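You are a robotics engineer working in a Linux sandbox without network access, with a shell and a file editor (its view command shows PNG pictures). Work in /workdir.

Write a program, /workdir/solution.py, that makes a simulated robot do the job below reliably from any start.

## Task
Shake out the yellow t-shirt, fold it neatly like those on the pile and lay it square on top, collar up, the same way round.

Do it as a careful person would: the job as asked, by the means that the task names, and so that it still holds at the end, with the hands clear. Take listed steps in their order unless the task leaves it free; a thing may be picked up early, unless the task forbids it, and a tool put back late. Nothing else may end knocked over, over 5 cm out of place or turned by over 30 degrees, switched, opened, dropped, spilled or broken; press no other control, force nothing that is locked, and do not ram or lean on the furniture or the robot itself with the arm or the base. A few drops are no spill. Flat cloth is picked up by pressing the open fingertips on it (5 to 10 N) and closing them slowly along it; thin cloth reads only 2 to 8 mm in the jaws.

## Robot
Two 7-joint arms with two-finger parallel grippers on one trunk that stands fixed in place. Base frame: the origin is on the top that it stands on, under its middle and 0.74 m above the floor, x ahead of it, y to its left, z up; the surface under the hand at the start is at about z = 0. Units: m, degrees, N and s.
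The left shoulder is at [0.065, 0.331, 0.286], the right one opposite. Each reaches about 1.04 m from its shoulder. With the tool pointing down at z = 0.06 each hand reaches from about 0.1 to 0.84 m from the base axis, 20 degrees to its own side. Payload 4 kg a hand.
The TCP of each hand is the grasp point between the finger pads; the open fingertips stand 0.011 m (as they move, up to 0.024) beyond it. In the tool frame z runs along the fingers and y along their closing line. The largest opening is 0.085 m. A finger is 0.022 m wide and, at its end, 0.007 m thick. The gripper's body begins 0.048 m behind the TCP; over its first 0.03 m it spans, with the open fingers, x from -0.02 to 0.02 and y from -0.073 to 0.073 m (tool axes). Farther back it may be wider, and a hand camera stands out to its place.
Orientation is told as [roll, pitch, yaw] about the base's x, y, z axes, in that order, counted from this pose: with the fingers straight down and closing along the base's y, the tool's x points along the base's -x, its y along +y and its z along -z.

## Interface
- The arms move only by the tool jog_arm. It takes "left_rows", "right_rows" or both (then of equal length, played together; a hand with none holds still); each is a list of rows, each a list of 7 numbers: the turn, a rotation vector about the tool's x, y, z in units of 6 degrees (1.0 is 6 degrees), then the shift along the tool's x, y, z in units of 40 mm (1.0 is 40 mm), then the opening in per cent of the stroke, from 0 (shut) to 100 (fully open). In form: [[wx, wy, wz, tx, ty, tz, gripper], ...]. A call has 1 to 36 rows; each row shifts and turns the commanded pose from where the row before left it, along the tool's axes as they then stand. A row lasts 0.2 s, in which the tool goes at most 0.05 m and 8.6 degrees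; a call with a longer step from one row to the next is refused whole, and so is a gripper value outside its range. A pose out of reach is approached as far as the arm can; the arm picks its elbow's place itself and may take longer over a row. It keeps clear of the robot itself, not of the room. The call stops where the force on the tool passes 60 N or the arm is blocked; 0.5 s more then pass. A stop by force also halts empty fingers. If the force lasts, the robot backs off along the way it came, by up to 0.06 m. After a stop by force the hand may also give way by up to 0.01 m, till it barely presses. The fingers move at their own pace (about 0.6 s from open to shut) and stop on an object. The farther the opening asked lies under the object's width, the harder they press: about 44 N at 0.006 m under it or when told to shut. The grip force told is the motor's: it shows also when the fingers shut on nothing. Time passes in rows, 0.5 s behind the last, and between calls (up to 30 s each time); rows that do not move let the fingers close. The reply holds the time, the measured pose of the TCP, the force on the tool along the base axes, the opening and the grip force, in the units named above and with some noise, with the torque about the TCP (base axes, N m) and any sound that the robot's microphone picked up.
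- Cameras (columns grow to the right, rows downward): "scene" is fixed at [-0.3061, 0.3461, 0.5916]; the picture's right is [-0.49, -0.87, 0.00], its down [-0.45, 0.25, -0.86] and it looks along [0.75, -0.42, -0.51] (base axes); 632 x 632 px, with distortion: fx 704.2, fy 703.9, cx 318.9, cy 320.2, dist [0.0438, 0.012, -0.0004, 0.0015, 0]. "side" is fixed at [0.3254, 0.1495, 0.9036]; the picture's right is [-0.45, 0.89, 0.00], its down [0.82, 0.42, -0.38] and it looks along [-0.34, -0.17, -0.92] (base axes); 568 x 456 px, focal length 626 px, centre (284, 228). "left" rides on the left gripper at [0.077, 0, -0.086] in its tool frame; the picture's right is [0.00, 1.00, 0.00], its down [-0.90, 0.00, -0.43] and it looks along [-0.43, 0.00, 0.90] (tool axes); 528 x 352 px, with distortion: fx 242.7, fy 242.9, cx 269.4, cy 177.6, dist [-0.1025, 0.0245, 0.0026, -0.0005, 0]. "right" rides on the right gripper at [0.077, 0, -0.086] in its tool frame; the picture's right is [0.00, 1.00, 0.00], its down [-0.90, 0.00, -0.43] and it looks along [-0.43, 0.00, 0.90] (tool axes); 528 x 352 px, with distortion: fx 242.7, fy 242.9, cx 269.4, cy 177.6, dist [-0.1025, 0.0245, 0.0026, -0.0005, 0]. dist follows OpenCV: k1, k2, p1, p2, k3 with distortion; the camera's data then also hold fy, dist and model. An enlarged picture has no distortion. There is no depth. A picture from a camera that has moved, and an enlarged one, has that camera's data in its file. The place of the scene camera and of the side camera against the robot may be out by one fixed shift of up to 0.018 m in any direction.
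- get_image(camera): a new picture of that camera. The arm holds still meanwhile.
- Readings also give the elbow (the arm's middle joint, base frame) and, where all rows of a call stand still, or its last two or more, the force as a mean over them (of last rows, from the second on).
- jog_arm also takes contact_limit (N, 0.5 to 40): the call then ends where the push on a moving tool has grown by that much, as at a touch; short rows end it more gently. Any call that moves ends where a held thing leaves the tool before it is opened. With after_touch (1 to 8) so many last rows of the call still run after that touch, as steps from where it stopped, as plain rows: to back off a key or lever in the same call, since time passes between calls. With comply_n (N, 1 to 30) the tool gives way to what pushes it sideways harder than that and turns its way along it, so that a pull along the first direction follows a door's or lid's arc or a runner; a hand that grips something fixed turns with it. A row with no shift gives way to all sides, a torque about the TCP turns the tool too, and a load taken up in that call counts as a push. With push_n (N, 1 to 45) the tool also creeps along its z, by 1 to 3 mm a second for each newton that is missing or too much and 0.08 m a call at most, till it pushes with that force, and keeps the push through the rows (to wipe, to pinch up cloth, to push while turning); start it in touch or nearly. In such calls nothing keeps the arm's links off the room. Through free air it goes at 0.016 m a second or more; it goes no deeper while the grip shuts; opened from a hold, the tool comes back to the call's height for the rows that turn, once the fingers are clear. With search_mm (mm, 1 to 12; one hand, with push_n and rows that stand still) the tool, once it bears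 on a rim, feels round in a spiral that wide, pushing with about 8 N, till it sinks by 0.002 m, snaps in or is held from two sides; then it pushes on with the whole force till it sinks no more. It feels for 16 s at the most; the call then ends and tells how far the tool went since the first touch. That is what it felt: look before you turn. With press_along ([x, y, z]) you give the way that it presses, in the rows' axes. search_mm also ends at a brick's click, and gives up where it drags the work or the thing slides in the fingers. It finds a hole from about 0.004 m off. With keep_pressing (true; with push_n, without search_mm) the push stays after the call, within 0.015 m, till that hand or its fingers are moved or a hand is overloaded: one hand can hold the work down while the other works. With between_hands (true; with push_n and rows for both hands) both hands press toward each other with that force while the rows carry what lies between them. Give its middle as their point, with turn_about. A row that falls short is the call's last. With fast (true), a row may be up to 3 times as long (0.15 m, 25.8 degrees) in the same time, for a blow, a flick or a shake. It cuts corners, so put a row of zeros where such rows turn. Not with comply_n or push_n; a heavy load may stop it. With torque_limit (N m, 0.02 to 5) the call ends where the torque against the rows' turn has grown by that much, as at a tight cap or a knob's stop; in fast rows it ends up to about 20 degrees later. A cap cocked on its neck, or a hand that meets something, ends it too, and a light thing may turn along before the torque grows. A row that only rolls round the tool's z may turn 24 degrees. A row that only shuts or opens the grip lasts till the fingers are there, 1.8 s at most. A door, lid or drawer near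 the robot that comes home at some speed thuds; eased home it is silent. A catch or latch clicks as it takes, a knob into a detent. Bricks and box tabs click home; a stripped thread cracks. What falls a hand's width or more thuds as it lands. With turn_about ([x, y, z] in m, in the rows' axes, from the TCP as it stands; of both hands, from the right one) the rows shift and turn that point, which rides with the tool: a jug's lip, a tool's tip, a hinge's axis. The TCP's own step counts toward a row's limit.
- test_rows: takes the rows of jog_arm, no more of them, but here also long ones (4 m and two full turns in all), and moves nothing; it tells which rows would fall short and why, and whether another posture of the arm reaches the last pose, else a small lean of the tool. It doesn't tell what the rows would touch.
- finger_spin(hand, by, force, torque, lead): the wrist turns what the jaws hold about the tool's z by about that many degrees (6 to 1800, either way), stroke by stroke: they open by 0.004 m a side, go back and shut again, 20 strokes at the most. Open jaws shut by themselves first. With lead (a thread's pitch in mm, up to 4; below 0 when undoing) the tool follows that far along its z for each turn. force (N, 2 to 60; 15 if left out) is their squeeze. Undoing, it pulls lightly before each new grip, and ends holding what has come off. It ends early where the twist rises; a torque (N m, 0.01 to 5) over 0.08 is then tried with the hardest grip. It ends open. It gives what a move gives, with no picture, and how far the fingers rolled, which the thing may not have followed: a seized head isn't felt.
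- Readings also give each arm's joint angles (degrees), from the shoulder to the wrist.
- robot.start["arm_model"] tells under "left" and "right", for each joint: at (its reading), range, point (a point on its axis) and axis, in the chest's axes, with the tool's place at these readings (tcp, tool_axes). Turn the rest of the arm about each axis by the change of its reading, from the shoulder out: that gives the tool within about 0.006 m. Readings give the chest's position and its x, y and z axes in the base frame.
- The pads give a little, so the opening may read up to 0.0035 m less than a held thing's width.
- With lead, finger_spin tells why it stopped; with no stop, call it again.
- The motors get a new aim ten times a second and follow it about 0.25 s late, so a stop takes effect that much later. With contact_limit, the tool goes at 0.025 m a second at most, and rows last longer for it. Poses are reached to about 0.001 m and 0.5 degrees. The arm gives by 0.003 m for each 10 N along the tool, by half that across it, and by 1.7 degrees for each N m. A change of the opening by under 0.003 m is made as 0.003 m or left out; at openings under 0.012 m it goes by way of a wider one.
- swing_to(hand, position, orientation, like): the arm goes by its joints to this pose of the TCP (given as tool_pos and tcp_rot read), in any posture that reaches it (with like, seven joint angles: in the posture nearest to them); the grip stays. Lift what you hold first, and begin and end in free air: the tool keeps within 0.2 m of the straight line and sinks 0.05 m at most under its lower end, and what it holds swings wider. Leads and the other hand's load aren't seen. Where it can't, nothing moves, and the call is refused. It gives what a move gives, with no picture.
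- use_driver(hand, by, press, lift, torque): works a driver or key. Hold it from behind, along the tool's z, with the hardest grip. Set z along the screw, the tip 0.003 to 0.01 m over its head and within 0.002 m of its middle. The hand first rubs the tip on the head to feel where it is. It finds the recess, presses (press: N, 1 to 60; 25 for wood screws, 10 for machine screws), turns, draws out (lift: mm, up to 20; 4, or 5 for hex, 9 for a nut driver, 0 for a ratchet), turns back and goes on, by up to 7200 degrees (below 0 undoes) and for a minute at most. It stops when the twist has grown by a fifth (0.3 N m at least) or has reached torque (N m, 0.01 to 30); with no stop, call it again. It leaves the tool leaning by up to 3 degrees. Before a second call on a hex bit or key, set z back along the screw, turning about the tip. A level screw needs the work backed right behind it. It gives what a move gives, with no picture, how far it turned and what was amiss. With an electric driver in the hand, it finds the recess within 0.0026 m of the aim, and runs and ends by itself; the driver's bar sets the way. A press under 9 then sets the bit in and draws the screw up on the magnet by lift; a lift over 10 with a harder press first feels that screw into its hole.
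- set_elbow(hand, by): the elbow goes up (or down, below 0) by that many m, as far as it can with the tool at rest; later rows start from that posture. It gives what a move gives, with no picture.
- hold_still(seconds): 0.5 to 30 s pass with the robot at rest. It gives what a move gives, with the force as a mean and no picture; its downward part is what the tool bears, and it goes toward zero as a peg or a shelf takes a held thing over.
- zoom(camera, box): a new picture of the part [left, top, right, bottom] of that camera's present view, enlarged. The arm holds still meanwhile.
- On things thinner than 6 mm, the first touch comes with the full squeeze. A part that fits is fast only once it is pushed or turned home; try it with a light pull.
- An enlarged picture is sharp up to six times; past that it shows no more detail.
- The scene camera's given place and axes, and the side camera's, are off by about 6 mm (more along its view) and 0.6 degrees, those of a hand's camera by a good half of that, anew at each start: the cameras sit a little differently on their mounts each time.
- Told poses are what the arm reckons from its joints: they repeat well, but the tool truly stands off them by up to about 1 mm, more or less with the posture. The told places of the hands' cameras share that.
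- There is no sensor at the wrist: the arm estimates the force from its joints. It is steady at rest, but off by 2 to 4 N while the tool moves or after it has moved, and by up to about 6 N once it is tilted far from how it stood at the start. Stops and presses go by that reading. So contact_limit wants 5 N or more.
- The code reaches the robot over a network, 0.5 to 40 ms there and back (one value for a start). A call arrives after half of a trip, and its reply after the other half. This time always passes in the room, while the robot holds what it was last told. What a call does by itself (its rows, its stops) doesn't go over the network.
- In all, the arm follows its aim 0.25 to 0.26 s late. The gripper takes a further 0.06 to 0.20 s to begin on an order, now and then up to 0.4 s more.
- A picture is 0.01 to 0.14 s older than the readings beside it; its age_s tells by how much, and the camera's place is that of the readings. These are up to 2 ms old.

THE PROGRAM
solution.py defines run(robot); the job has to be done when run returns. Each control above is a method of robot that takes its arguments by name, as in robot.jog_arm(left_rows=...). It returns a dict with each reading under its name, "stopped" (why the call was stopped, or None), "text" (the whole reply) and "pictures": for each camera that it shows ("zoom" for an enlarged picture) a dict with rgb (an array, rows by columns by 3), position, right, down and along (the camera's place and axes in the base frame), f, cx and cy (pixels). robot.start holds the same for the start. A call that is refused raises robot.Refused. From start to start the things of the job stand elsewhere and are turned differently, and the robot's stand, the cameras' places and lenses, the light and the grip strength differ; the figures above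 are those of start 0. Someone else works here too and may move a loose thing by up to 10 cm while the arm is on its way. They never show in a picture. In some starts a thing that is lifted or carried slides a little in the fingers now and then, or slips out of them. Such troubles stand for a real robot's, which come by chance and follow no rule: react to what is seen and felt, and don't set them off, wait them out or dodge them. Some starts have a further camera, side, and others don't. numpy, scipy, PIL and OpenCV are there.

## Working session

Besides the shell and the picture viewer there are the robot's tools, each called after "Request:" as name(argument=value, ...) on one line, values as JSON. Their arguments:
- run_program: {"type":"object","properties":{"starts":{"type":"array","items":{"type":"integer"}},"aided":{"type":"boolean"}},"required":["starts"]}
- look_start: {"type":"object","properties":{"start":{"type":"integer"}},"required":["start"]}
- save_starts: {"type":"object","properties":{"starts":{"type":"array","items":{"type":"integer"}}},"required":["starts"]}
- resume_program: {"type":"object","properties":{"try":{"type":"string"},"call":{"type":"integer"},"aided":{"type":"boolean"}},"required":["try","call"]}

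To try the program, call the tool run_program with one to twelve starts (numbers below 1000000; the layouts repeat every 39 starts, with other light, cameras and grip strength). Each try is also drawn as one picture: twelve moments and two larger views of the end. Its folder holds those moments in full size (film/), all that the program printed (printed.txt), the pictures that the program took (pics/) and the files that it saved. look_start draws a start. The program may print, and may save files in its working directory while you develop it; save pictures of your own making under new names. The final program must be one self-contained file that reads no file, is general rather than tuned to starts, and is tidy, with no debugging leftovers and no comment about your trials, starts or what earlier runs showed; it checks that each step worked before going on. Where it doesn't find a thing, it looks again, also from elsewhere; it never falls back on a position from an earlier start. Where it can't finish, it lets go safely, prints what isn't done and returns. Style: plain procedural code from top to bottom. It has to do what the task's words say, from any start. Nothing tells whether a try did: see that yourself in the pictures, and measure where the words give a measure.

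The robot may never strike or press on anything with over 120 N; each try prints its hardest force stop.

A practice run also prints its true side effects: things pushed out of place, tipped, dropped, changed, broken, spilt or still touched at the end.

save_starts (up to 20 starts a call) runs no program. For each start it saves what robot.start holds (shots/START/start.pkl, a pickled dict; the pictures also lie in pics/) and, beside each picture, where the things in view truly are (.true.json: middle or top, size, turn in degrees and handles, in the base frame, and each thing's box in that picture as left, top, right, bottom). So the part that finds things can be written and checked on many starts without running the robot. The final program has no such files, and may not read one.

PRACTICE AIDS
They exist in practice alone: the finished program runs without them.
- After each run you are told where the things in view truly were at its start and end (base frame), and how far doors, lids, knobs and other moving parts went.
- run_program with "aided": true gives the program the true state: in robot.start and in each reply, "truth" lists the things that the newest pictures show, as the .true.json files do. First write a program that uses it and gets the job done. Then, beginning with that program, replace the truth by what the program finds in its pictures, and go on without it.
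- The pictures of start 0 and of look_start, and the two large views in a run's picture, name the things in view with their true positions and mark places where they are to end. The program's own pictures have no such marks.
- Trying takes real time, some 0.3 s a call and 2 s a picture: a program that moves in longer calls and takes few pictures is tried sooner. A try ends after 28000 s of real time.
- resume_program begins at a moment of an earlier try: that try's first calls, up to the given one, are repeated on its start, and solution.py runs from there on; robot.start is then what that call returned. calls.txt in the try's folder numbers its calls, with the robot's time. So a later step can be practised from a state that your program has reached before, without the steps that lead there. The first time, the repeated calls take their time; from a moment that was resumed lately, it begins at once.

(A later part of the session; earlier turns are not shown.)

```bash
cd /workdir && cat src/30_see.py src/40_room.py src/50_shirt.py
```

```text
# ---------------------------------------------------------------- pictures and top views

def project(picture, points):
    """Column, row and depth of base frame points in a picture."""
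    offset = points - np.asarray(picture["position"])
    depth = offset @ np.asarray(picture["along"])
    x = offset @ np.asarray(picture["right"]) / np.maximum(depth, 1e-3)
    y = offset @ np.asarray(picture["down"]) / np.maximum(depth, 1e-3)
    k1, k2, p1, p2, k3 = picture.get("dist", np.zeros(5))
    r2 = np.minimum(x * x + y * y, 3.0)
    gain = 1 + r2 * (k1 + r2 * (k2 + r2 * k3))
    column = picture["cx"] + picture["f"] * (x * gain + 2 * p1 * x * y + p2 * (r2 + 2 * x * x))
    row = picture["cy"] + picture.get("fy", picture["f"]) * (y * gain + p1 * (r2 + 2 * y * y) + 2 * p2 * x * y)
    return np.where(depth > 0.02, column, -1e4), np.where(depth > 0.02, row, -1e4), depth


def arm_points(hand):
    """Foot, shoulder, elbow, wrist, flange and TCP of an arm as it stands."""
    model = state["model"][hand]
    turn, shift, points = np.eye(3), np.array(state["reply"]["chest position"]), []
    for point, axis, at, angle in zip(model["point"], model["axis"], model["at"], state["reply"][hand + "_joint angles"]):
        points.append(turn @ point + shift)
        joint = Rotation.from_rotvec(direction(np.array(axis)) * (angle - at), degrees=True).as_matrix()
        shift, turn = shift + turn @ (point - joint @ point), turn @ joint
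    return np.array([points[0] * [1, 1, 0], points[1], points[3], points[5], points[6], turn @ model["tcp"] + shift])


def with_open_view(picture, hand):
    """A hand camera's picture with, for each pixel, how far it lies from what the robot itself hides."""
    clear = np.ones(picture["rgb"].shape[:2], np.uint8)
    fingers = np.array([[2, 2], [2, 0.2], [0.62, 0.2], [0.5, 0.11], [0.27, 0.11], [0.3, 0.52]])
    fingers = np.vstack([fingers, fingers[::-1] * [-1, 1]])
    cv2.fillPoly(clear, [np.int32(fingers * picture["f"] + [picture["cx"], picture["cy"]])], 0)
    links = list(POST)
    for arm in HANDS:
        points = arm_points(arm)
        links += list(zip(points, points[1:], (0.055, 0.06) if arm == hand else (0.055, 0.06, 0.055, 0.085, 0.095)))
    for start, end, radius in links:
        for column, row, depth in zip(*project(picture, np.linspace(start, end, 24))):
            slant = np.hypot(column - picture["cx"], row - picture["cy"]) / picture["f"]
            if depth > 0.06 and slant < 1.6:
                cv2.circle(clear, (int(column), int(row)), int(picture["f"] * radius / depth * np.hypot(1, slant)), 0, -1)
    return dict(picture, open=cv2.distanceTransform(np.pad(clear, 1), cv2.DIST_L2, 3)[1:-1, 1:-1])


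def snap(hand):
    return with_open_view(state["robot"].get_image(camera=hand)["pictures"][hand], hand)


def grid(frame, half, cell):
    """Table places of a square top view whose columns run ahead and whose rows run to the left in a frame."""
    steps = (np.arange(round(2 * half / cell)) + 0.5) * cell - half
    return placed(np.asarray(frame, float), lattice(steps, steps)[:, ::-1]).reshape(len(steps), len(steps), 2)


def sight(picture, places, height):
    """Column and row of the places in a picture, and how well it shows them: 1 from straight above, 0 not at all."""
    points = joined(places, height)
    column, row, _ = (part.astype(np.float32) for part in project(picture, points))
    steep = (picture["position"][2] - height) / length(points - picture["position"])
    return column, row, np.minimum(cv2.remap(picture["open"], column, row, cv2.INTER_NEAREST) / 8, 1) * steep ** 2


def top_view(pictures, places, height):
    """Colours of the places at this height, each from the picture that shows it best, and how well that is."""
    colours, best = np.zeros(places.shape[:2] + (3,), np.uint8), np.zeros(places.shape[:2])
    for picture in pictures:
        column, row, worth = sight(picture, places, height)
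        colours[worth > best] = cv2.remap(picture["rgb"], column, row, cv2.INTER_LINEAR)[worth > best]
        best = np.maximum(best, worth)
    return colours, best


def viewpoint(places, had, height):
    """The hand and the pose that add most to how well the places have been seen."""
    plans = []
    for hand in HANDS:
        views = lattice(np.arange(-165, 166, 7.5), np.arange(0.2, 0.7, 0.06), [height], np.arange(-140, 141, 35))
        views = polar_poses(hand, *views.T, 100.0)
        axes = tool_axes(hand, views)
        rays = joined(places, 0.0) - (views[:, :3] + axes @ [0.077, 0, -0.097])[:, None]
        right, down, along = np.einsum("npi,nij,kj->knp", rays, axes, [[0, 1, 0], [-0.9, 0, -0.43], [-0.43, 0, 0.9]])
        shown = (np.abs(right) < 0.95 * along) & (down > -0.66 * along) & (down < 0.06 * along)
        gain = over(shown * direction(rays)[..., 2] ** 2 - had).mean(-1)
        away = length(views[:, :3] - where(hand)[:3]) + np.abs(views[:, 5] - where(hand)[5]) / 300
        worth = gain * (1 - 0.1 * away) - 5 * strain(hand, views)
        plans.append((worth.max(), hand, views[worth.argmax()]))
    return max(plans, key=lambda plan: plan[0])[1:]


def cover(places, pictures=(), enough=0.6, height=0.46):
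    """Add pictures from above until they show all these places well, or no better ones can be had."""
    pictures, places = list(pictures), places[::len(places) // 150 + 1]
    had = top_view(pictures, places[None], 0.0)[1][0]
    for _ in range(4):
        missing = np.sum(had < enough)
        if missing <= 0.01 * len(places):
            break
        hand, view = viewpoint(places, np.where(had < enough, had, 0.3 + 0.7 * had), height)
        go_to({hand: view[None]})
        straighten(hand)
        pictures.append(snap(hand))
        before, had = had, top_view(pictures, places[None], 0.0)[1][0]
        if np.sum((had - before)[before < enough]) < 0.03 * missing:
            break
    return pictures


def tints(colours):
    """Shares of red, green and blue in each cell's light."""
    smooth = cv2.GaussianBlur(colours.astype(np.float32), (3, 3), 0) + 1.0
    return np.moveaxis(smooth / smooth.sum(-1, keepdims=True), -1, 0)


def is_yellow(colours):
    red, green, blue = tints(colours)
    return (blue < 0.17) & (green > 0.55 * red) & (green < 1.15 * red) & (colours.max(-1) > 20)


def is_red(colours):
    red, green, blue = tints(colours)
    return (red > 0.43) & (green < 0.68 * red) & (blue > 0.55 * green) & (colours.max(-1) > 15)


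def morph(mask, operation, size):
    return cv2.morphologyEx(mask.astype(np.uint8), operation, cv2.getStructuringElement(cv2.MORPH_ELLIPSE, (size, size))) > 0


def outline_of(mask):
    """Columns and rows round the largest patch of a mask, anticlockwise as seen from above."""
    outlines = cv2.findContours(mask.astype(np.uint8), cv2.RETR_EXTERNAL, cv2.CHAIN_APPROX_NONE)[0]
    return max(outlines, key=cv2.contourArea)[::-1, 0] if outlines else np.zeros((1, 2), np.int32)


def filled(outline, shape):
    return cv2.fillPoly(np.zeros(shape, np.uint8), [np.int32(outline)], 1) > 0


def depth_inside(mask, cell):
    """Distance to a mask's outline: above zero inside it, below zero outside."""
    mask = mask.astype(np.uint8)
    return (cv2.distanceTransform(mask, cv2.DIST_L2, 5) - cv2.distanceTransform(1 - mask, cv2.DIST_L2, 5)) * cell


def box_round(places, near):
    """Frame and size of the least rectangle round places, with its bearing as near as can be to the one given."""
    turn = near + (cv2.minAreaRect(np.float32(places))[2] - near + 45) % 90 - 45
    inside = local(np.array([0, 0, turn]), places)
    return np.r_[placed(np.array([0, 0, turn]), [(inside.min(0) + inside.max(0)) / 2])[0], turn], np.ptp(inside, axis=0)


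# ---------------------------------------------------------------- the table and the pile

ROOM_HALF, ROOM_CELL, CELL = 1.3, 0.01, 0.002
ROOM = grid([0, 0, 0], ROOM_HALF, ROOM_CELL)


def read_map(name, places):
    cells = np.clip(((places + ROOM_HALF) / ROOM_CELL).astype(int), 0, len(ROOM) - 1)
    return state[name][cells[..., 1], cells[..., 0]]


def beyond_box(frame, size, places):
    """How far places lie outside a rectangle; below zero inside it."""
    return (np.abs(local(frame, places)) - size / 2).max(-1)


def survey():
    """Pictures all round, from just ahead of the trunk."""
    pictures = [with_open_view(state["reply"]["pictures"][hand], hand) for hand in HANDS]
    for hand in HANDS:
        way = np.sign(twist_of(hand, where(hand)) + 0.01)
        for twist in (120 * way, 0, -120 * way):
            swing(hand, polar_poses(hand, -40 * SIDE[hand], 0.277, 0.43, twist, 100.0))
            pictures.append(snap(hand))
    return pictures


def map_table(pictures):
    """Note how far each place lies from the table's edges, and from those of them that may have a wall."""
    blue_votes, pale_votes, looks = np.zeros((3,) + ROOM.shape[:2])
    for picture in pictures:
        colours, worth = top_view([picture], ROOM, 0.0)
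        red, green, blue = tints(colours)
        seen = (worth > 0) & (colours.max(-1) > 15)
        blue_votes += seen & (blue > red) & (blue > green - 0.02)
        pale_votes += seen & (red > green) & (green > blue) & (red < 0.44)
        looks += seen
    column, row = outline_of(morph(blue_votes > 0.4 * looks, cv2.MORPH_OPEN, 5)).T
    frame, size = box_round(ROOM[row, column], 0.0)
    if size.prod() < 0.4:
        raise Trouble("the table was not found")
    state["edge"], state["wall"] = -beyond_box(frame, size, ROOM), np.ones(looks.shape)
    for axis, sign in product((0, 1), (1, -1)):
        beyond = sign * local(frame, ROOM)[..., axis] - size[axis] / 2
        strip = (beyond > 0.05) & (beyond < 0.3) & (np.abs(local(frame, ROOM)[..., 1 - axis]) < size[1 - axis] / 2)
        if looks[strip].sum() < 20 or pale_votes[strip].sum() > 0.35 * looks[strip].sum():
            state["wall"] = np.minimum(state["wall"], -beyond)
    state["unseen"] = (looks == 0) & (state["edge"] > -0.15)
    state["free"] = np.min([state["edge"]] + [length(ROOM - foot) - 0.05 for foot in FOOT.values()]
                           + [gap_to_line(ROOM, np.array([0.0, 0.0]), np.array([-0.1, 0.0])) - 0.05], 0)


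def pile_top(pictures, places, height):
    colours, worth = top_view(pictures, places, height)
    return is_red(colours) & (worth > 0) & (read_map("edge", places) > 0.02), worth > 0


def spot_pile(pictures):
    """Rough middle of what shows of the pile, or None."""
    top = np.any([pile_top([picture], ROOM, 0.05)[0] for picture in pictures], 0)
    top = filled(outline_of(morph(top, cv2.MORPH_OPEN, 3)), top.shape)
    return ROOM[top].mean(0) if top.sum() * ROOM_CELL ** 2 > 0.002 else None


def height_from_two(pictures, places, find):
    """The height at which a patch looks most alike in the two pictures that show it from the farthest apart."""
    showing = [picture for picture in pictures if find([picture], places, 0.05)[0].mean() > 0.06]
    pairs = list(product(showing, showing))
    pair = max(pairs, key=lambda two: length(np.subtract(two[0]["position"], two[1]["position"])[:2]), default=None)
    if pair is None or length(np.subtract(pair[0]["position"], pair[1]["position"])[:2]) < 0.1:
        return None
    heights, unlike = np.arange(0.01, 0.2, 0.003), []
    for height in heights:
        (one, one_seen), (two, two_seen) = (find([picture], places, height) for picture in pair)
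        both = one_seen & two_seen
        unlike.append(((one ^ two) & both).sum() / (((one | two) & both).sum() + 1))
    return heights[np.argmin(unlike)]


def collar_marks(pictures, frame, size, height, is_cloth):
    """For each side of a folded shirt, from straight ahead leftward: how dark a neckline runs inside it."""
    marks = []
    for quarter in range(4):
        colours = top_view(pictures, grid(frame + [0, 0, 90 * quarter], 0.16, CELL), height)[0]
        light, cloth = np.log(colours.sum(-1) + 9.0), morph(is_cloth(colours), cv2.MORPH_ERODE, 5) * 1.0
        near, far = (cv2.GaussianBlur(light * cloth, (0, 0), blur) / (cv2.GaussianBlur(cloth, (0, 0), blur) + 1e-6)
                     for blur in (1, 5))
        across, inside, aside = np.linspace(-0.04, 0.04, 21), np.arange(0.04, 0.09, 0.002), np.arange(-0.012, 0.013, 0.004)
        across, inside, aside = np.meshgrid(across, inside, aside, indexing="ij")
        cells = np.array([across + aside, size[quarter % 2] / 2 - inside + across ** 2 / 0.09])
        marks.append(map_coordinates((far - near) * cloth, (cells + 0.16) / CELL, order=1).mean(0).max())
    return np.array(marks)


def measure_pile(pictures, middle):
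    """Frame (ahead is the collar), size and height of the pile's top, or None if the pictures leave doubt."""
    places = grid([*middle, 0], 0.25, 2 * CELL)
    height = state["pile"]["height"] if "pile" in state else height_from_two(pictures, places, pile_top)
    if height is None:
        return None
    places = grid([*middle, 0], 0.25, CELL)
    top, seen = pile_top(pictures, places, height)
    outline = outline_of(morph(top, cv2.MORPH_OPEN, 7))
    frame, size = box_round(places[outline[:, 1], outline[:, 0]], 0.0)
    if size.min() < 0.15 or size.max() > 0.32 or seen[beyond_box(frame, size, places) < 0.01].mean() < 0.98:
        return None
    marks = collar_marks(pictures, frame, size, height, is_red)
    quarter = marks.argmax()
    if marks[quarter] < 1.4 * np.sort(marks)[-2]:
        return None
    frame[2] = wrapped(frame[2] + 90 * quarter)
    return {"frame": frame, "size": np.roll(size, quarter), "height": height}


def find_pile(earlier):
    """Look at the pile from close by, searching for it as long as it doesn't show."""
    pictures, middle = [], state["pile"]["frame"][:2] if "pile" in state else spot_pile(earlier)
    for attempt in range(5):
        if middle is None:
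            pictures = cover(ROOM[state["unseen"] | (state["edge"] > 0) & ("pile" in state)], pictures, 0.2)
        else:
            places = ROOM[length(ROOM - middle) < 0.17]
            pictures = cover(places, [], 0.7, 0.42 - 0.04 * attempt) + pictures[-2:]
        if "pile" not in state:
            earlier = earlier + pictures
            map_table(earlier)
        middle = spot_pile(pictures)
        pile = None if middle is None else measure_pile(earlier + pictures, middle)
        if pile:
            state["pile"] = pile
            return
    raise Trouble("the pile and its collar were not made out")


def clutter(places, margin=0.015):
    """Cost of laying cloth on these places, summed over the last axis."""
    pile = state["pile"]
    room = np.minimum(read_map("free", places), beyond_box(pile["frame"], pile["size"] + 0.03, places))
    return (over(margin - room) + 5 * over(-room)).sum(-1)


def ground(place):
    """Height of what cloth lies on at a place."""
    pile = state["pile"]
    return pile["height"] + 0.008 if beyond_box(pile["frame"], pile["size"], place) < 0.02 else 0.0


# ---------------------------------------------------------------- seeing the shirt

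LENGTH, HALF_WIDTH, SLEEVE_END = 0.43, 0.17, np.array([0.32, 0.26])  # a flat shirt, from the middle of its hem


def shirt_patch(pictures, places, height, gaps):
    colours, worth = top_view(pictures, places, height)
    mask = morph(is_yellow(colours) & (read_map("edge", places) > -0.01), cv2.MORPH_CLOSE, gaps)
    outline = outline_of(morph(mask, cv2.MORPH_OPEN, 3))
    return colours, worth, outline, filled(outline, mask.shape)


def look_at_shirt(expected, height=0.004):
    """A top view of the whole shirt; it is looked for at the expected places first."""
    pictures = []
    for _ in range(5):
        pictures = cover(expected, pictures)
        _, worth, _, patch = shirt_patch(pictures, ROOM, height, 3)
        if patch.sum() * ROOM_CELL ** 2 < 0.004:
            expected = ROOM[(state["free"] > 0.03) & (worth < 0.6)]
        elif np.mean(worth[morph(patch, cv2.MORPH_DILATE, 5) & (state["free"] > 0.04)] < 0.3) > 0.003:
            expected = ROOM[morph(patch, cv2.MORPH_DILATE, 11) & (state["free"] > 0.03)]
        else:
            break
    if patch.sum() * ROOM_CELL ** 2 < 0.004:
        raise Trouble("the yellow shirt was not found")
    places = grid([*ROOM[patch].mean(0), 0], 0.45, CELL)
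    colours, _, outline, mask = shirt_patch(pictures, places, height, 7)
    state["expected"] = ROOM[morph(patch, cv2.MORPH_DILATE, 7)]
    return {"pictures": pictures, "places": places, "colours": colours, "mask": mask, "height": height,
            "outline": places[outline[:, 1], outline[:, 0]], "depth": depth_inside(mask, CELL)}


def depth_at(view, places):
    """How far inside the shirt's outline these places lie."""
    cells = (places - view["places"][0, 0]) / CELL
    return map_coordinates(view["depth"], [cells[..., 1], cells[..., 0]], order=1, mode="nearest")


def has_moved(view, hand):
    """Whether a new picture from this hand disagrees with the top view."""
    places = view["places"][::2, ::2]
    colours, worth = top_view([snap(hand)], places, view["height"])
    depth, yellow = depth_at(view, places), is_yellow(colours)
    red, _, blue = tints(colours)
    wrong = (worth > 0.5) & (yellow & (depth < -0.03) | (blue > red) & (depth > 0.02)) & (read_map("edge", places) > 0)
    return morph(wrong, cv2.MORPH_OPEN, 3).sum() * (2 * CELL) ** 2 > 0.0005


def far_ends(view):
    """The two points of the outline that lie farthest apart."""
    points = view["outline"][::2]
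    return points[list(np.unravel_index(length(points[:, None] - points).argmax(), (len(points),) * 2))]


def tip_grip(view, tip):
    """Where to pinch a tip of the shirt, and the bearing of the jaws across it."""
    near = view["places"][view["mask"] & (length(view["places"] - tip) < 0.045)]
    inward = direction(near.mean(0) - tip)
    return tip + 0.018 * inward, bearing(inward) + 90


def find_hem(view):
    return None


def fit_flat(view):
    return None


def apex_pair(view):
    ends, outline = far_ends(view), view["outline"]
    return outline[gap_to_line(outline, *ends).argmax()], ends[0]
```

```bash
cd /workdir && cat src/60_handle.py src/70_fold.py
```

```text
# ---------------------------------------------------------------- taking and leaving cloth

TUNE = dict(bite=0.032, push=False, drag=0.08, fast_lay=False, sweep=0.035, rise=0.4, tilt=0.0, hands=2, carry="across",
            parcel_push=12, place_tilt=0.0, end=1)


def holds(hand):
    return state["opening"][hand] == 0 and state["reply"][hand + "_grip_width"] > 0.0008


def check_hold(hands):
    if not all(holds(hand) for hand in hands):
        raise Trouble("the cloth is not in the fingers")


def pinch(view, paths, opening, outward=(0.0, 0.0), push=None):
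    """Pinch the cloth where the paths begin. With outward, the inner finger stays and the outer one sweeps in."""
    def stage(above, gap):
        shift = np.multiply(outward, gap / 200 * STROKE)
        return {hand: changed(path[0], shift, path[0, 2] + above, gap) for hand, path in paths.items()}

    go_to({hand: np.vstack([stage(0.12, opening)[hand], path]) for hand, path in paths.items()})
    if has_moved(view, next(iter(paths))):
        raise Trouble("the shirt has been moved")
    closing = np.linspace(opening, 0, 6)[1:]
    if push or TUNE["push"]:
        move(stage(0.025, opening), stage(0.01, opening))
        move(*[stage(0.009, opening)] * 5, *[stage(0.009, gap) for gap in closing], stage(0.0092, 0), push_n=push or 8)
    else:
        move(stage(0.008, opening), stage(-0.001, opening), stage(-0.0012, opening),
             *[stage(-0.001 + 0.0002 * (n % 2), gap) for n, gap in enumerate(closing)], stage(-0.0005, 0))
    check_hold(paths)


def release(hands, onward, opening=50.0):
    """Open while going on a little, so that the inner finger strokes the held edge flat, and rise."""
    now = {hand: where(hand) for hand in hands}
    move(*[{hand: changed(now[hand], share * np.array(onward), opening=gap) for hand in hands}
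           for share, gap in ((0.05, opening / 2), (0.25, opening), (0.5, opening), (0.75, opening), (1, opening))],
         {hand: changed(now[hand], onward, now[hand][2] + 0.1, opening) for hand in hands})


def shake(hands, stroke):
    now = {hand: where(hand) for hand in hands}
    move(*[{hand: now[hand] + np.r_[np.multiply(stroke, way), 0, 0, 0, 0] for hand in hands} for way in (1, -1, 1, -1, 0)],
         pace=0.14, fast=True)
    check_hold(hands)


def let_go():
    """Put down whatever is held as low as is safe and take the hands up."""
    holding = [hand for hand in HANDS if holds(hand)]
    for hand in holding[1:] + [hand for hand in HANDS if hand not in holding]:
        now = where(hand)
        move({hand: changed(now, height=now[2] + 0.002, opening=60)}, {hand: changed(now, height=now[2] + 0.004, opening=60)},
             {hand: changed(now, height=max(now[2], 0.15), opening=60)})
    if holding:
        lay_in_line(holding[0])


# ---------------------------------------------------------------- spreading the shirt out

def free_frames(footprint, most):
    """Frames in which a footprint has the most room on the table, and what each costs."""
    spots = ROOM[::2, ::2].reshape(-1, 2)
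    spots = spots[(clutter(spots[:, None]) == 0) & (length(spots - [0.2, 0]) < 0.6)]
    spots, turns = spots[:, None].repeat(36, 1), np.arange(-180.0, 180.0, 10.0)
    frames = joined(spots, turns).reshape(-1, 3)
    cost = clutter(placed(frames, footprint))
    good = np.flatnonzero(cost <= np.sort(cost)[min(most // 3, len(cost) - 1)] + 0.02)
    good = np.random.default_rng(0).permutation(good)[:most]
    return frames[good], cost[good]


def lay_in_line(hand):
    """Hang the shirt from one hand, shake it and lay it down in a line, so that its lowest tip lies clear."""
    frames, cost = free_frames(lattice(np.arange(-0.04, 0.56, 0.07), [-0.08, 0, 0.08]), 900)
    places = placed(frames, [[0.48, 0], [0.42, 0], [0.22, 0], [0, 0], [-0.035, 0]])
    paths = poses(places, np.array([0.62, 0.5, 0.28, 0.03, 0.03]), frames[:, 2:])
    ends = [poses(places[:, n:n + 1], 0.0, frames[:, 2:] + 90) for n in (0, 3)]
    _, number, paths = easiest([{hand: paths}], cost + job_cost(ends))
    frame, path = frames[number], paths[hand]
    state["expected"] = placed(frame, lattice(np.arange(-0.05, 0.56, 0.04), [-0.1, -0.05, 0, 0.05, 0.1]))
    move({hand: changed(where(hand), height=max(where(hand)[2], 0.25))})
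    go_to({hand: path}, 0.25)
    shake([hand], (0, 0, 0.05))
    move({hand: path[1:-1]})
    release([hand], -0.035 * unit(frame[2]))
    state["last grip"] = frame[:2]


def take_heap(view):
    """Reach into the thick of the shirt, deeper each time, until some of it is in the fingers."""
    place = view["places"].reshape(-1, 2)[view["depth"].argmax()]
    paths = easiest(share_out([poses(place, ground(place), np.arange(0.0, 180.0, 15.0)[:, None])]))[2]
    (hand, (pose,)), = paths.items()
    go_to({hand: changed(pose, height=pose[2] + 0.14, opening=50)[None]})
    for above in (0.04, 0.02):
        move({hand: changed(pose, height=pose[2] + above + 0.04, opening=50)}, {hand: changed(pose, height=pose[2] + above, opening=50)},
             *[{hand: changed(pose, height=pose[2] + above - 0.0003 * n)} for n in range(1, 5)])
        if holds(hand):
            return hand
    pinch(view, paths, 50)
    return hand


def take_tip(view):
    """Pinch the end of the shirt that lies farthest from where it was last held."""
    place, jaws = tip_grip(view, view["outline"][length(view["outline"] - state["last grip"]).argmax()])
    paths = easiest(share_out([poses(place, ground(place), jaws + np.array([[0.0], [-30], [30]]))]), [0, 0.01, 0.01])[2]
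    pinch(view, paths, 50)
    return next(iter(paths))


def pair_paths(middles, across, gaps, heights, jaws):
    """Paths of both hands; across is the bearing from the right one to the left one, jaws their turn against it."""
    return {hand: poses(middles + SIDE[hand] * unit(across) * np.asarray(gaps)[..., None] / 2, heights, across + jaws[hand])
            for hand in HANDS}


def across_of(vector):
    return (bearing(vector) + 90) % 360 - 90


def laying(frames, grips, across, gap, hang):
    """Paths that lift two grips, pass the place for shaking and lay the shirt down in each of the frames."""
    (left, left_jaws), (right, right_jaws) = grips
    before, apart = across_of(left - right), length(left - right)
    ahead = np.array([hang / 2, hang + TUNE["drag"], hang + TUNE["drag"] - 0.04, hang - 0.08, hang / 2, 0, -TUNE["sweep"]])
    heights = np.array([0, 0.14, 0.34, hang + 0.1, hang + 0.04, hang - 0.04, hang - 0.08, hang / 2, 0.012, 0.012])
    lay = placed(frames, np.c_[ahead, 0 * ahead])
    share = np.r_[0, 0, 0.5, np.ones(7)]
    middles = np.concatenate([(left + right) / 2 + share[:3, None] * (lay[:, :1] - (left + right) / 2), lay], 1)
    gaps = np.r_[apart, [min(apart, gap) - 0.025] * 2, [gap] * 7]
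    jaws = {"left": left_jaws - before, "right": right_jaws - before}
    return pair_paths(middles, before + share * (across[:, None] - before), gaps, heights, jaws)


def stretch():
    """Draw the hands apart until the cloth is taut; tell how far apart they are then."""
    across = direction((where("left") - where("right"))[:2])
    move({hand: changed(where(hand), SIDE[hand] * 0.09 * across) for hand in HANDS}, contact_limit=5)
    check_hold(HANDS)
    return length((where("left") - where("right"))[:2]) - 0.012


def shake_and_lay(view, grips, outward=(0.0, 0.0), right_hem=None):
    """Take two points, shake the shirt out between the hands and lay it down.

    If the points are the hem's corners, right_hem tells which of them is on the wearer's right as far as is known.
    """
    apart = length(grips[0][0] - grips[1][0])
    gap, hang = (0.3, LENGTH - 0.02) if right_hem is not None else (min(apart + 0.05, 0.52), 0.35)
    if right_hem is None:
        frames, cost = free_frames(lattice(np.arange(-0.03, hang, 0.07), np.linspace(-gap / 2, gap / 2, 7)), 500)
        cost = cost + job_cost([poses(placed(frames, [[0.3, side * 0.16]]), 0.0, frames[:, 2:]) for side in (1, -1)])
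    else:
        frames, cost = state["flat places"]
    ways, plans = [], []
    for first, side in product((0, 1), (1, -1)):
        if right_hem is None or (first == right_hem) == (side < 0):
            plans.append((grips[first], grips[1 - first], across_of(unit(frames[:, 2] + 90 * side))))
            ways.append(laying(frames, plans[-1][:2], plans[-1][2], gap, hang))
    state["cost"], number, paths = easiest(ways, cost)
    frame = frames[number]
    pinch(view, paths, 50, outward)
    state["expected"] = placed(frame, lattice(np.arange(-0.05, hang + 0.05, 0.04), np.linspace(-0.29, 0.29, 13)))
    move({hand: np.vstack([path[1:3], path[3] + narrowed(paths, hand, 3, min(apart, gap) - 0.025)]) for hand, path in paths.items()})
    gap = stretch()
    paths = {hand: path + narrowed(paths, hand, 3, gap) for hand, path in paths.items()}
    move({hand: path[3] for hand, path in paths.items()})
    shake(HANDS, np.r_[0.04 * unit(frame[2]), 0.02])
    move({hand: path[4] for hand, path in paths.items()})
    move({hand: path[5:-1] for hand, path in paths.items()}, **({"pace": 0.11, "fast": True} if TUNE["fast_lay"] else {}))
    check_hold(HANDS)
    release(HANDS, -TUNE["sweep"] * unit(frame[2]))
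    state["last grip"] = frame[:2]
    return gap


def narrowed(paths, hand, number, gap):
    """What to add to a hand's poses so that the hands are this far apart at that pose."""
    across = (paths["left"][number] - paths["right"][number])[:2]
    return np.r_[SIDE[hand] * (gap - length(across)) / 2 * direction(across), np.zeros(5)]


def spread_out():
    """Hang and lay the shirt until it has been shaken and lies flat on its front; give its view and frame."""
    last = None
    for _ in range(14):
        view = look_at_shirt(state["expected"])
        flat = fit_flat(view) if last == "hem" else None
        if flat is not None:
            return view, flat
        hem = find_hem(view) if last in ("tip", "pair", "hem") else None
        try:
            if hem is not None:
                corners, right_hem = hem
                along = direction(corners[0] - corners[1])
                outward = leftward(along) * -np.sign(depth_at(view, corners.mean(0) + 0.05 * leftward(along)[None])[0])
                grips = [(corner - side * 0.018 * along - TUNE["bite"] * outward, bearing(outward))
                         for corner, side in zip(corners, (1, -1))]
                shake_and_lay(view, grips, outward, right_hem)
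                last = "hem"
            elif last in ("pair", "hem") or last == "tip" and length(np.subtract(*far_ends(view))) > 0.4:
                shake_and_lay(view, [tip_grip(view, tip) for tip in (far_ends(view) if last == "tip" else apex_pair(view))])
                last = "pair"
            else:
                lay_in_line(take_tip(view) if last else take_heap(view))
                last = "tip" if last else "heap"
        except Trouble as trouble:
            print("trying again:", trouble)
            last = "heap" if any(map(holds, HANDS)) else last
            let_go()
    raise Trouble("the shirt could not be spread out")


# ---------------------------------------------------------------- folding

def leaning_apart(paths):
    """Tilt two hands that work close together so that their wrists stand farther apart than their fingers."""
    apart = paths[0][..., :2] - paths[-1][..., :2]
    for path, sign in zip(paths, (-1, 1)):
        path[..., 3:5] += sign * 7 * direction(apart) * (length(apart) < 0.22)[..., None]
    return paths


def folding(frames, starts, ends, layers, shares=np.linspace(0, 1, 9)):
    """For each grip a path over an arc from its start to its end, both given in the frames."""
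    paths = []
    for start, end in zip(np.array(starts), np.array(ends)):
        places = placed(frames, start + (1 - np.cos(np.pi * shares))[:, None] / 2 * (end - start))
        heights = TUNE["rise"] * length(end - start) * np.sin(np.pi * shares) + layers * shares
        paths.append(poses(places, heights, frames[:, 2:] + bearing(end - start)))
    return leaning_apart(paths)


def side_fold(edges, side):
    """Starts and ends of the grips inside two points of the outline that turn one side in."""
    starts = np.array(edges) - [0, side * TUNE["bite"]]
    return starts, starts * [1, -1] + [0, side * state["pile"]["size"][1]]


def hem_fold(hem, collar, half_width):
    """Starts and ends of the grips that bring the hem up to the shoulders."""
    starts = np.array([[hem + TUNE["bite"], side * (half_width - 0.02)] for side in (1, -1)])
    return starts, starts * [-1, 1] + [hem + collar - 0.025, 0]


def flat_places():
    """Frames in which the flat shirt has room and both hands can fold it, and what each costs."""
    body = lattice(np.linspace(-0.02, LENGTH, 8), np.linspace(-HALF_WIDTH, HALF_WIDTH, 6))
    frames, cost = free_frames(np.vstack([body, lattice([0.26, 0.35], [-0.24, 0.24]), [[LENGTH + 0.04, 0]]]), 1500)
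    folds = [side_fold([[0.022, side * HALF_WIDTH], SLEEVE_END * [1, side]], side) for side in (1, -1)]
    for starts, ends in folds + [hem_fold(0.0, LENGTH, state["pile"]["size"][1] / 2)]:
        cost = cost + 2 * job_cost(folding(frames, starts, ends, 0.0, np.array([0.0, 1.0])))
    best = np.argsort(cost)[:400]
    return frames[best], cost[best]


def fold_over(view, frame, starts, ends, layers, push=None):
    state["cost"], _, paths = easiest(share_out(folding(frame[None], starts, ends, layers)))
    onward = direction(np.subtract(*placed(frame, [ends[0], starts[0]])))
    pinch(view, paths, 52, -onward, push)
    move({hand: path[1:] for hand, path in paths.items()}, pace=0.035)
    check_hold(HANDS)
    release(HANDS, TUNE["sweep"] * onward)


def fold(view, frame):
    """Fold both sides and then the lower half onto the shirt's back; give the parcel's view and frame."""
    for side in (1, -1):
        outline = local(frame, view["outline"])
        hem, sleeve = (max(outline[np.abs(outline[:, 0] - at) < within], key=lambda point: side * point[1])
                       for at, within in ((0.03, 0.015), (SLEEVE_END[0], 0.08)))
        fold_over(view, frame, *side_fold([[0.022, hem[1]], sleeve], side), 0.014)
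        view = look_at_shirt(state["expected"], 0.008)
    frame, size = box_round(view["outline"], frame[2])
    fold_over(view, frame, *hem_fold(-size[0] / 2, size[0] / 2, size[1] / 2), 0.022, 10)
    view = look_at_shirt(state["expected"], 0.012)
    return (view, *box_round(view["outline"], frame[2]))


# ---------------------------------------------------------------- onto the pile

def carrying(frame, size, grips, jaws, turn):
    """For each grip a path that lifts the parcel by its collar end and lays it on the pile the other way up."""
    pile, paths = state["pile"], []
    top, hang = pile["height"] + 0.008, grips[0][0] + size[0] / 2
    turn = wrapped(pile["frame"][2] - frame[2] - 180) + turn
    heights = [0, 0.06, hang + 0.03] + [top + hang + 0.04] * 4 + [top + hang - 0.02, top + hang / 2, top + 0.025]
    lift = placed(frame, [[grips[0][0] - back, 0] for back in (0, 0.01, hang / 2)])
    lay = placed(pile["frame"], [[ahead, 0] for ahead in (-size[0] / 2 - 0.03, -size[0] / 2 - 0.01, grips[0][0] - hang / 2, grips[0][0])])
    share = np.r_[0, 0, 0, 0.25, 0.5, 0.75, 1, 1, 1, 1]
    middles = np.vstack([lift, lift[-1] + share[3:6, None] * (lay[0] - lift[-1]), lay])
    for _, aside in grips:
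        ahead = frame[2] + share * turn
        path = poses(middles + aside * unit(ahead + 90), np.array(heights), ahead + jaws)
        path[:2, 3:5] = TUNE["tilt"] * unit(frame[2])
        path[-2:, 3:5] = -np.array([[0.5], [1]]) * TUNE["place_tilt"] * unit(pile["frame"][2])
        paths.append(path[None])
    return leaning_apart(paths)


def stack(view, frame, size):
    """Carry the parcel onto the pile."""
    find_pile([])
    if TUNE["end"] < 0:
        frame, state["pile"]["frame"] = frame + [0, 0, 180], state["pile"]["frame"] + [0, 0, 180]
    outline, plans = local(frame, view["outline"]), []
    jaws = 0 if TUNE["carry"] == "across" else 90
    for asides, extra in (((size[1] / 2 - 0.025, 0.025 - size[1] / 2), 0.0 if TUNE["hands"] == 2 else 9), ((0.0,), 0.2)):
        edge = min(outline[np.abs(outline[:, 1] - aside) < 0.008, 0].max() for aside in asides)
        bite = 0.022 if jaws else TUNE["bite"] + 0.008
        for turn in (0, 360, -360):
            ways = share_out(carrying(frame, size, [(edge - bite, aside) for aside in asides], jaws, turn))
            plans.append(easiest(ways, extra))
    state["cost"], _, paths = min(plans, key=lambda plan: plan[0])
    collar = unit(state["pile"]["frame"][2])
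    pinch(view, paths, 45 if jaws else 65, (0.0, 0.0) if jaws else unit(frame[2]), TUNE["parcel_push"])
    if len(paths) == 2:
        move({hand: path[1:-3] for hand, path in paths.items()}, pace=0.035)
    else:
        move({hand: path[1:3] for hand, path in paths.items()}, pace=0.035)
        go_to({hand: path[-4:] for hand, path in paths.items()}, 0.33)
    check_hold(paths)
    carried(paths)
    move({hand: path[-3:] for hand, path in paths.items()}, pace=0.025)
    carried(paths)
    release(paths, (0.01 if jaws else TUNE["sweep"]) * collar)


def carried(paths):
    pass


def run(robot):
    state.update(robot=robot, reply=robot.start, model=robot.start["arm_model"], opening=dict.fromkeys(HANDS, 100.0))
    pictures = survey()
    map_table(pictures)
    find_pile(pictures)
    state["flat places"] = flat_places()
    state["expected"] = ROOM[morph(shirt_patch(pictures, ROOM, 0.03, 3)[3], cv2.MORPH_DILATE, 7)]
    stack(*fold(*spread_out()))
    look_at_shirt(ROOM[length(ROOM - state["pile"]["frame"][:2]) < 0.17], state["pile"]["height"] + 0.02)
```

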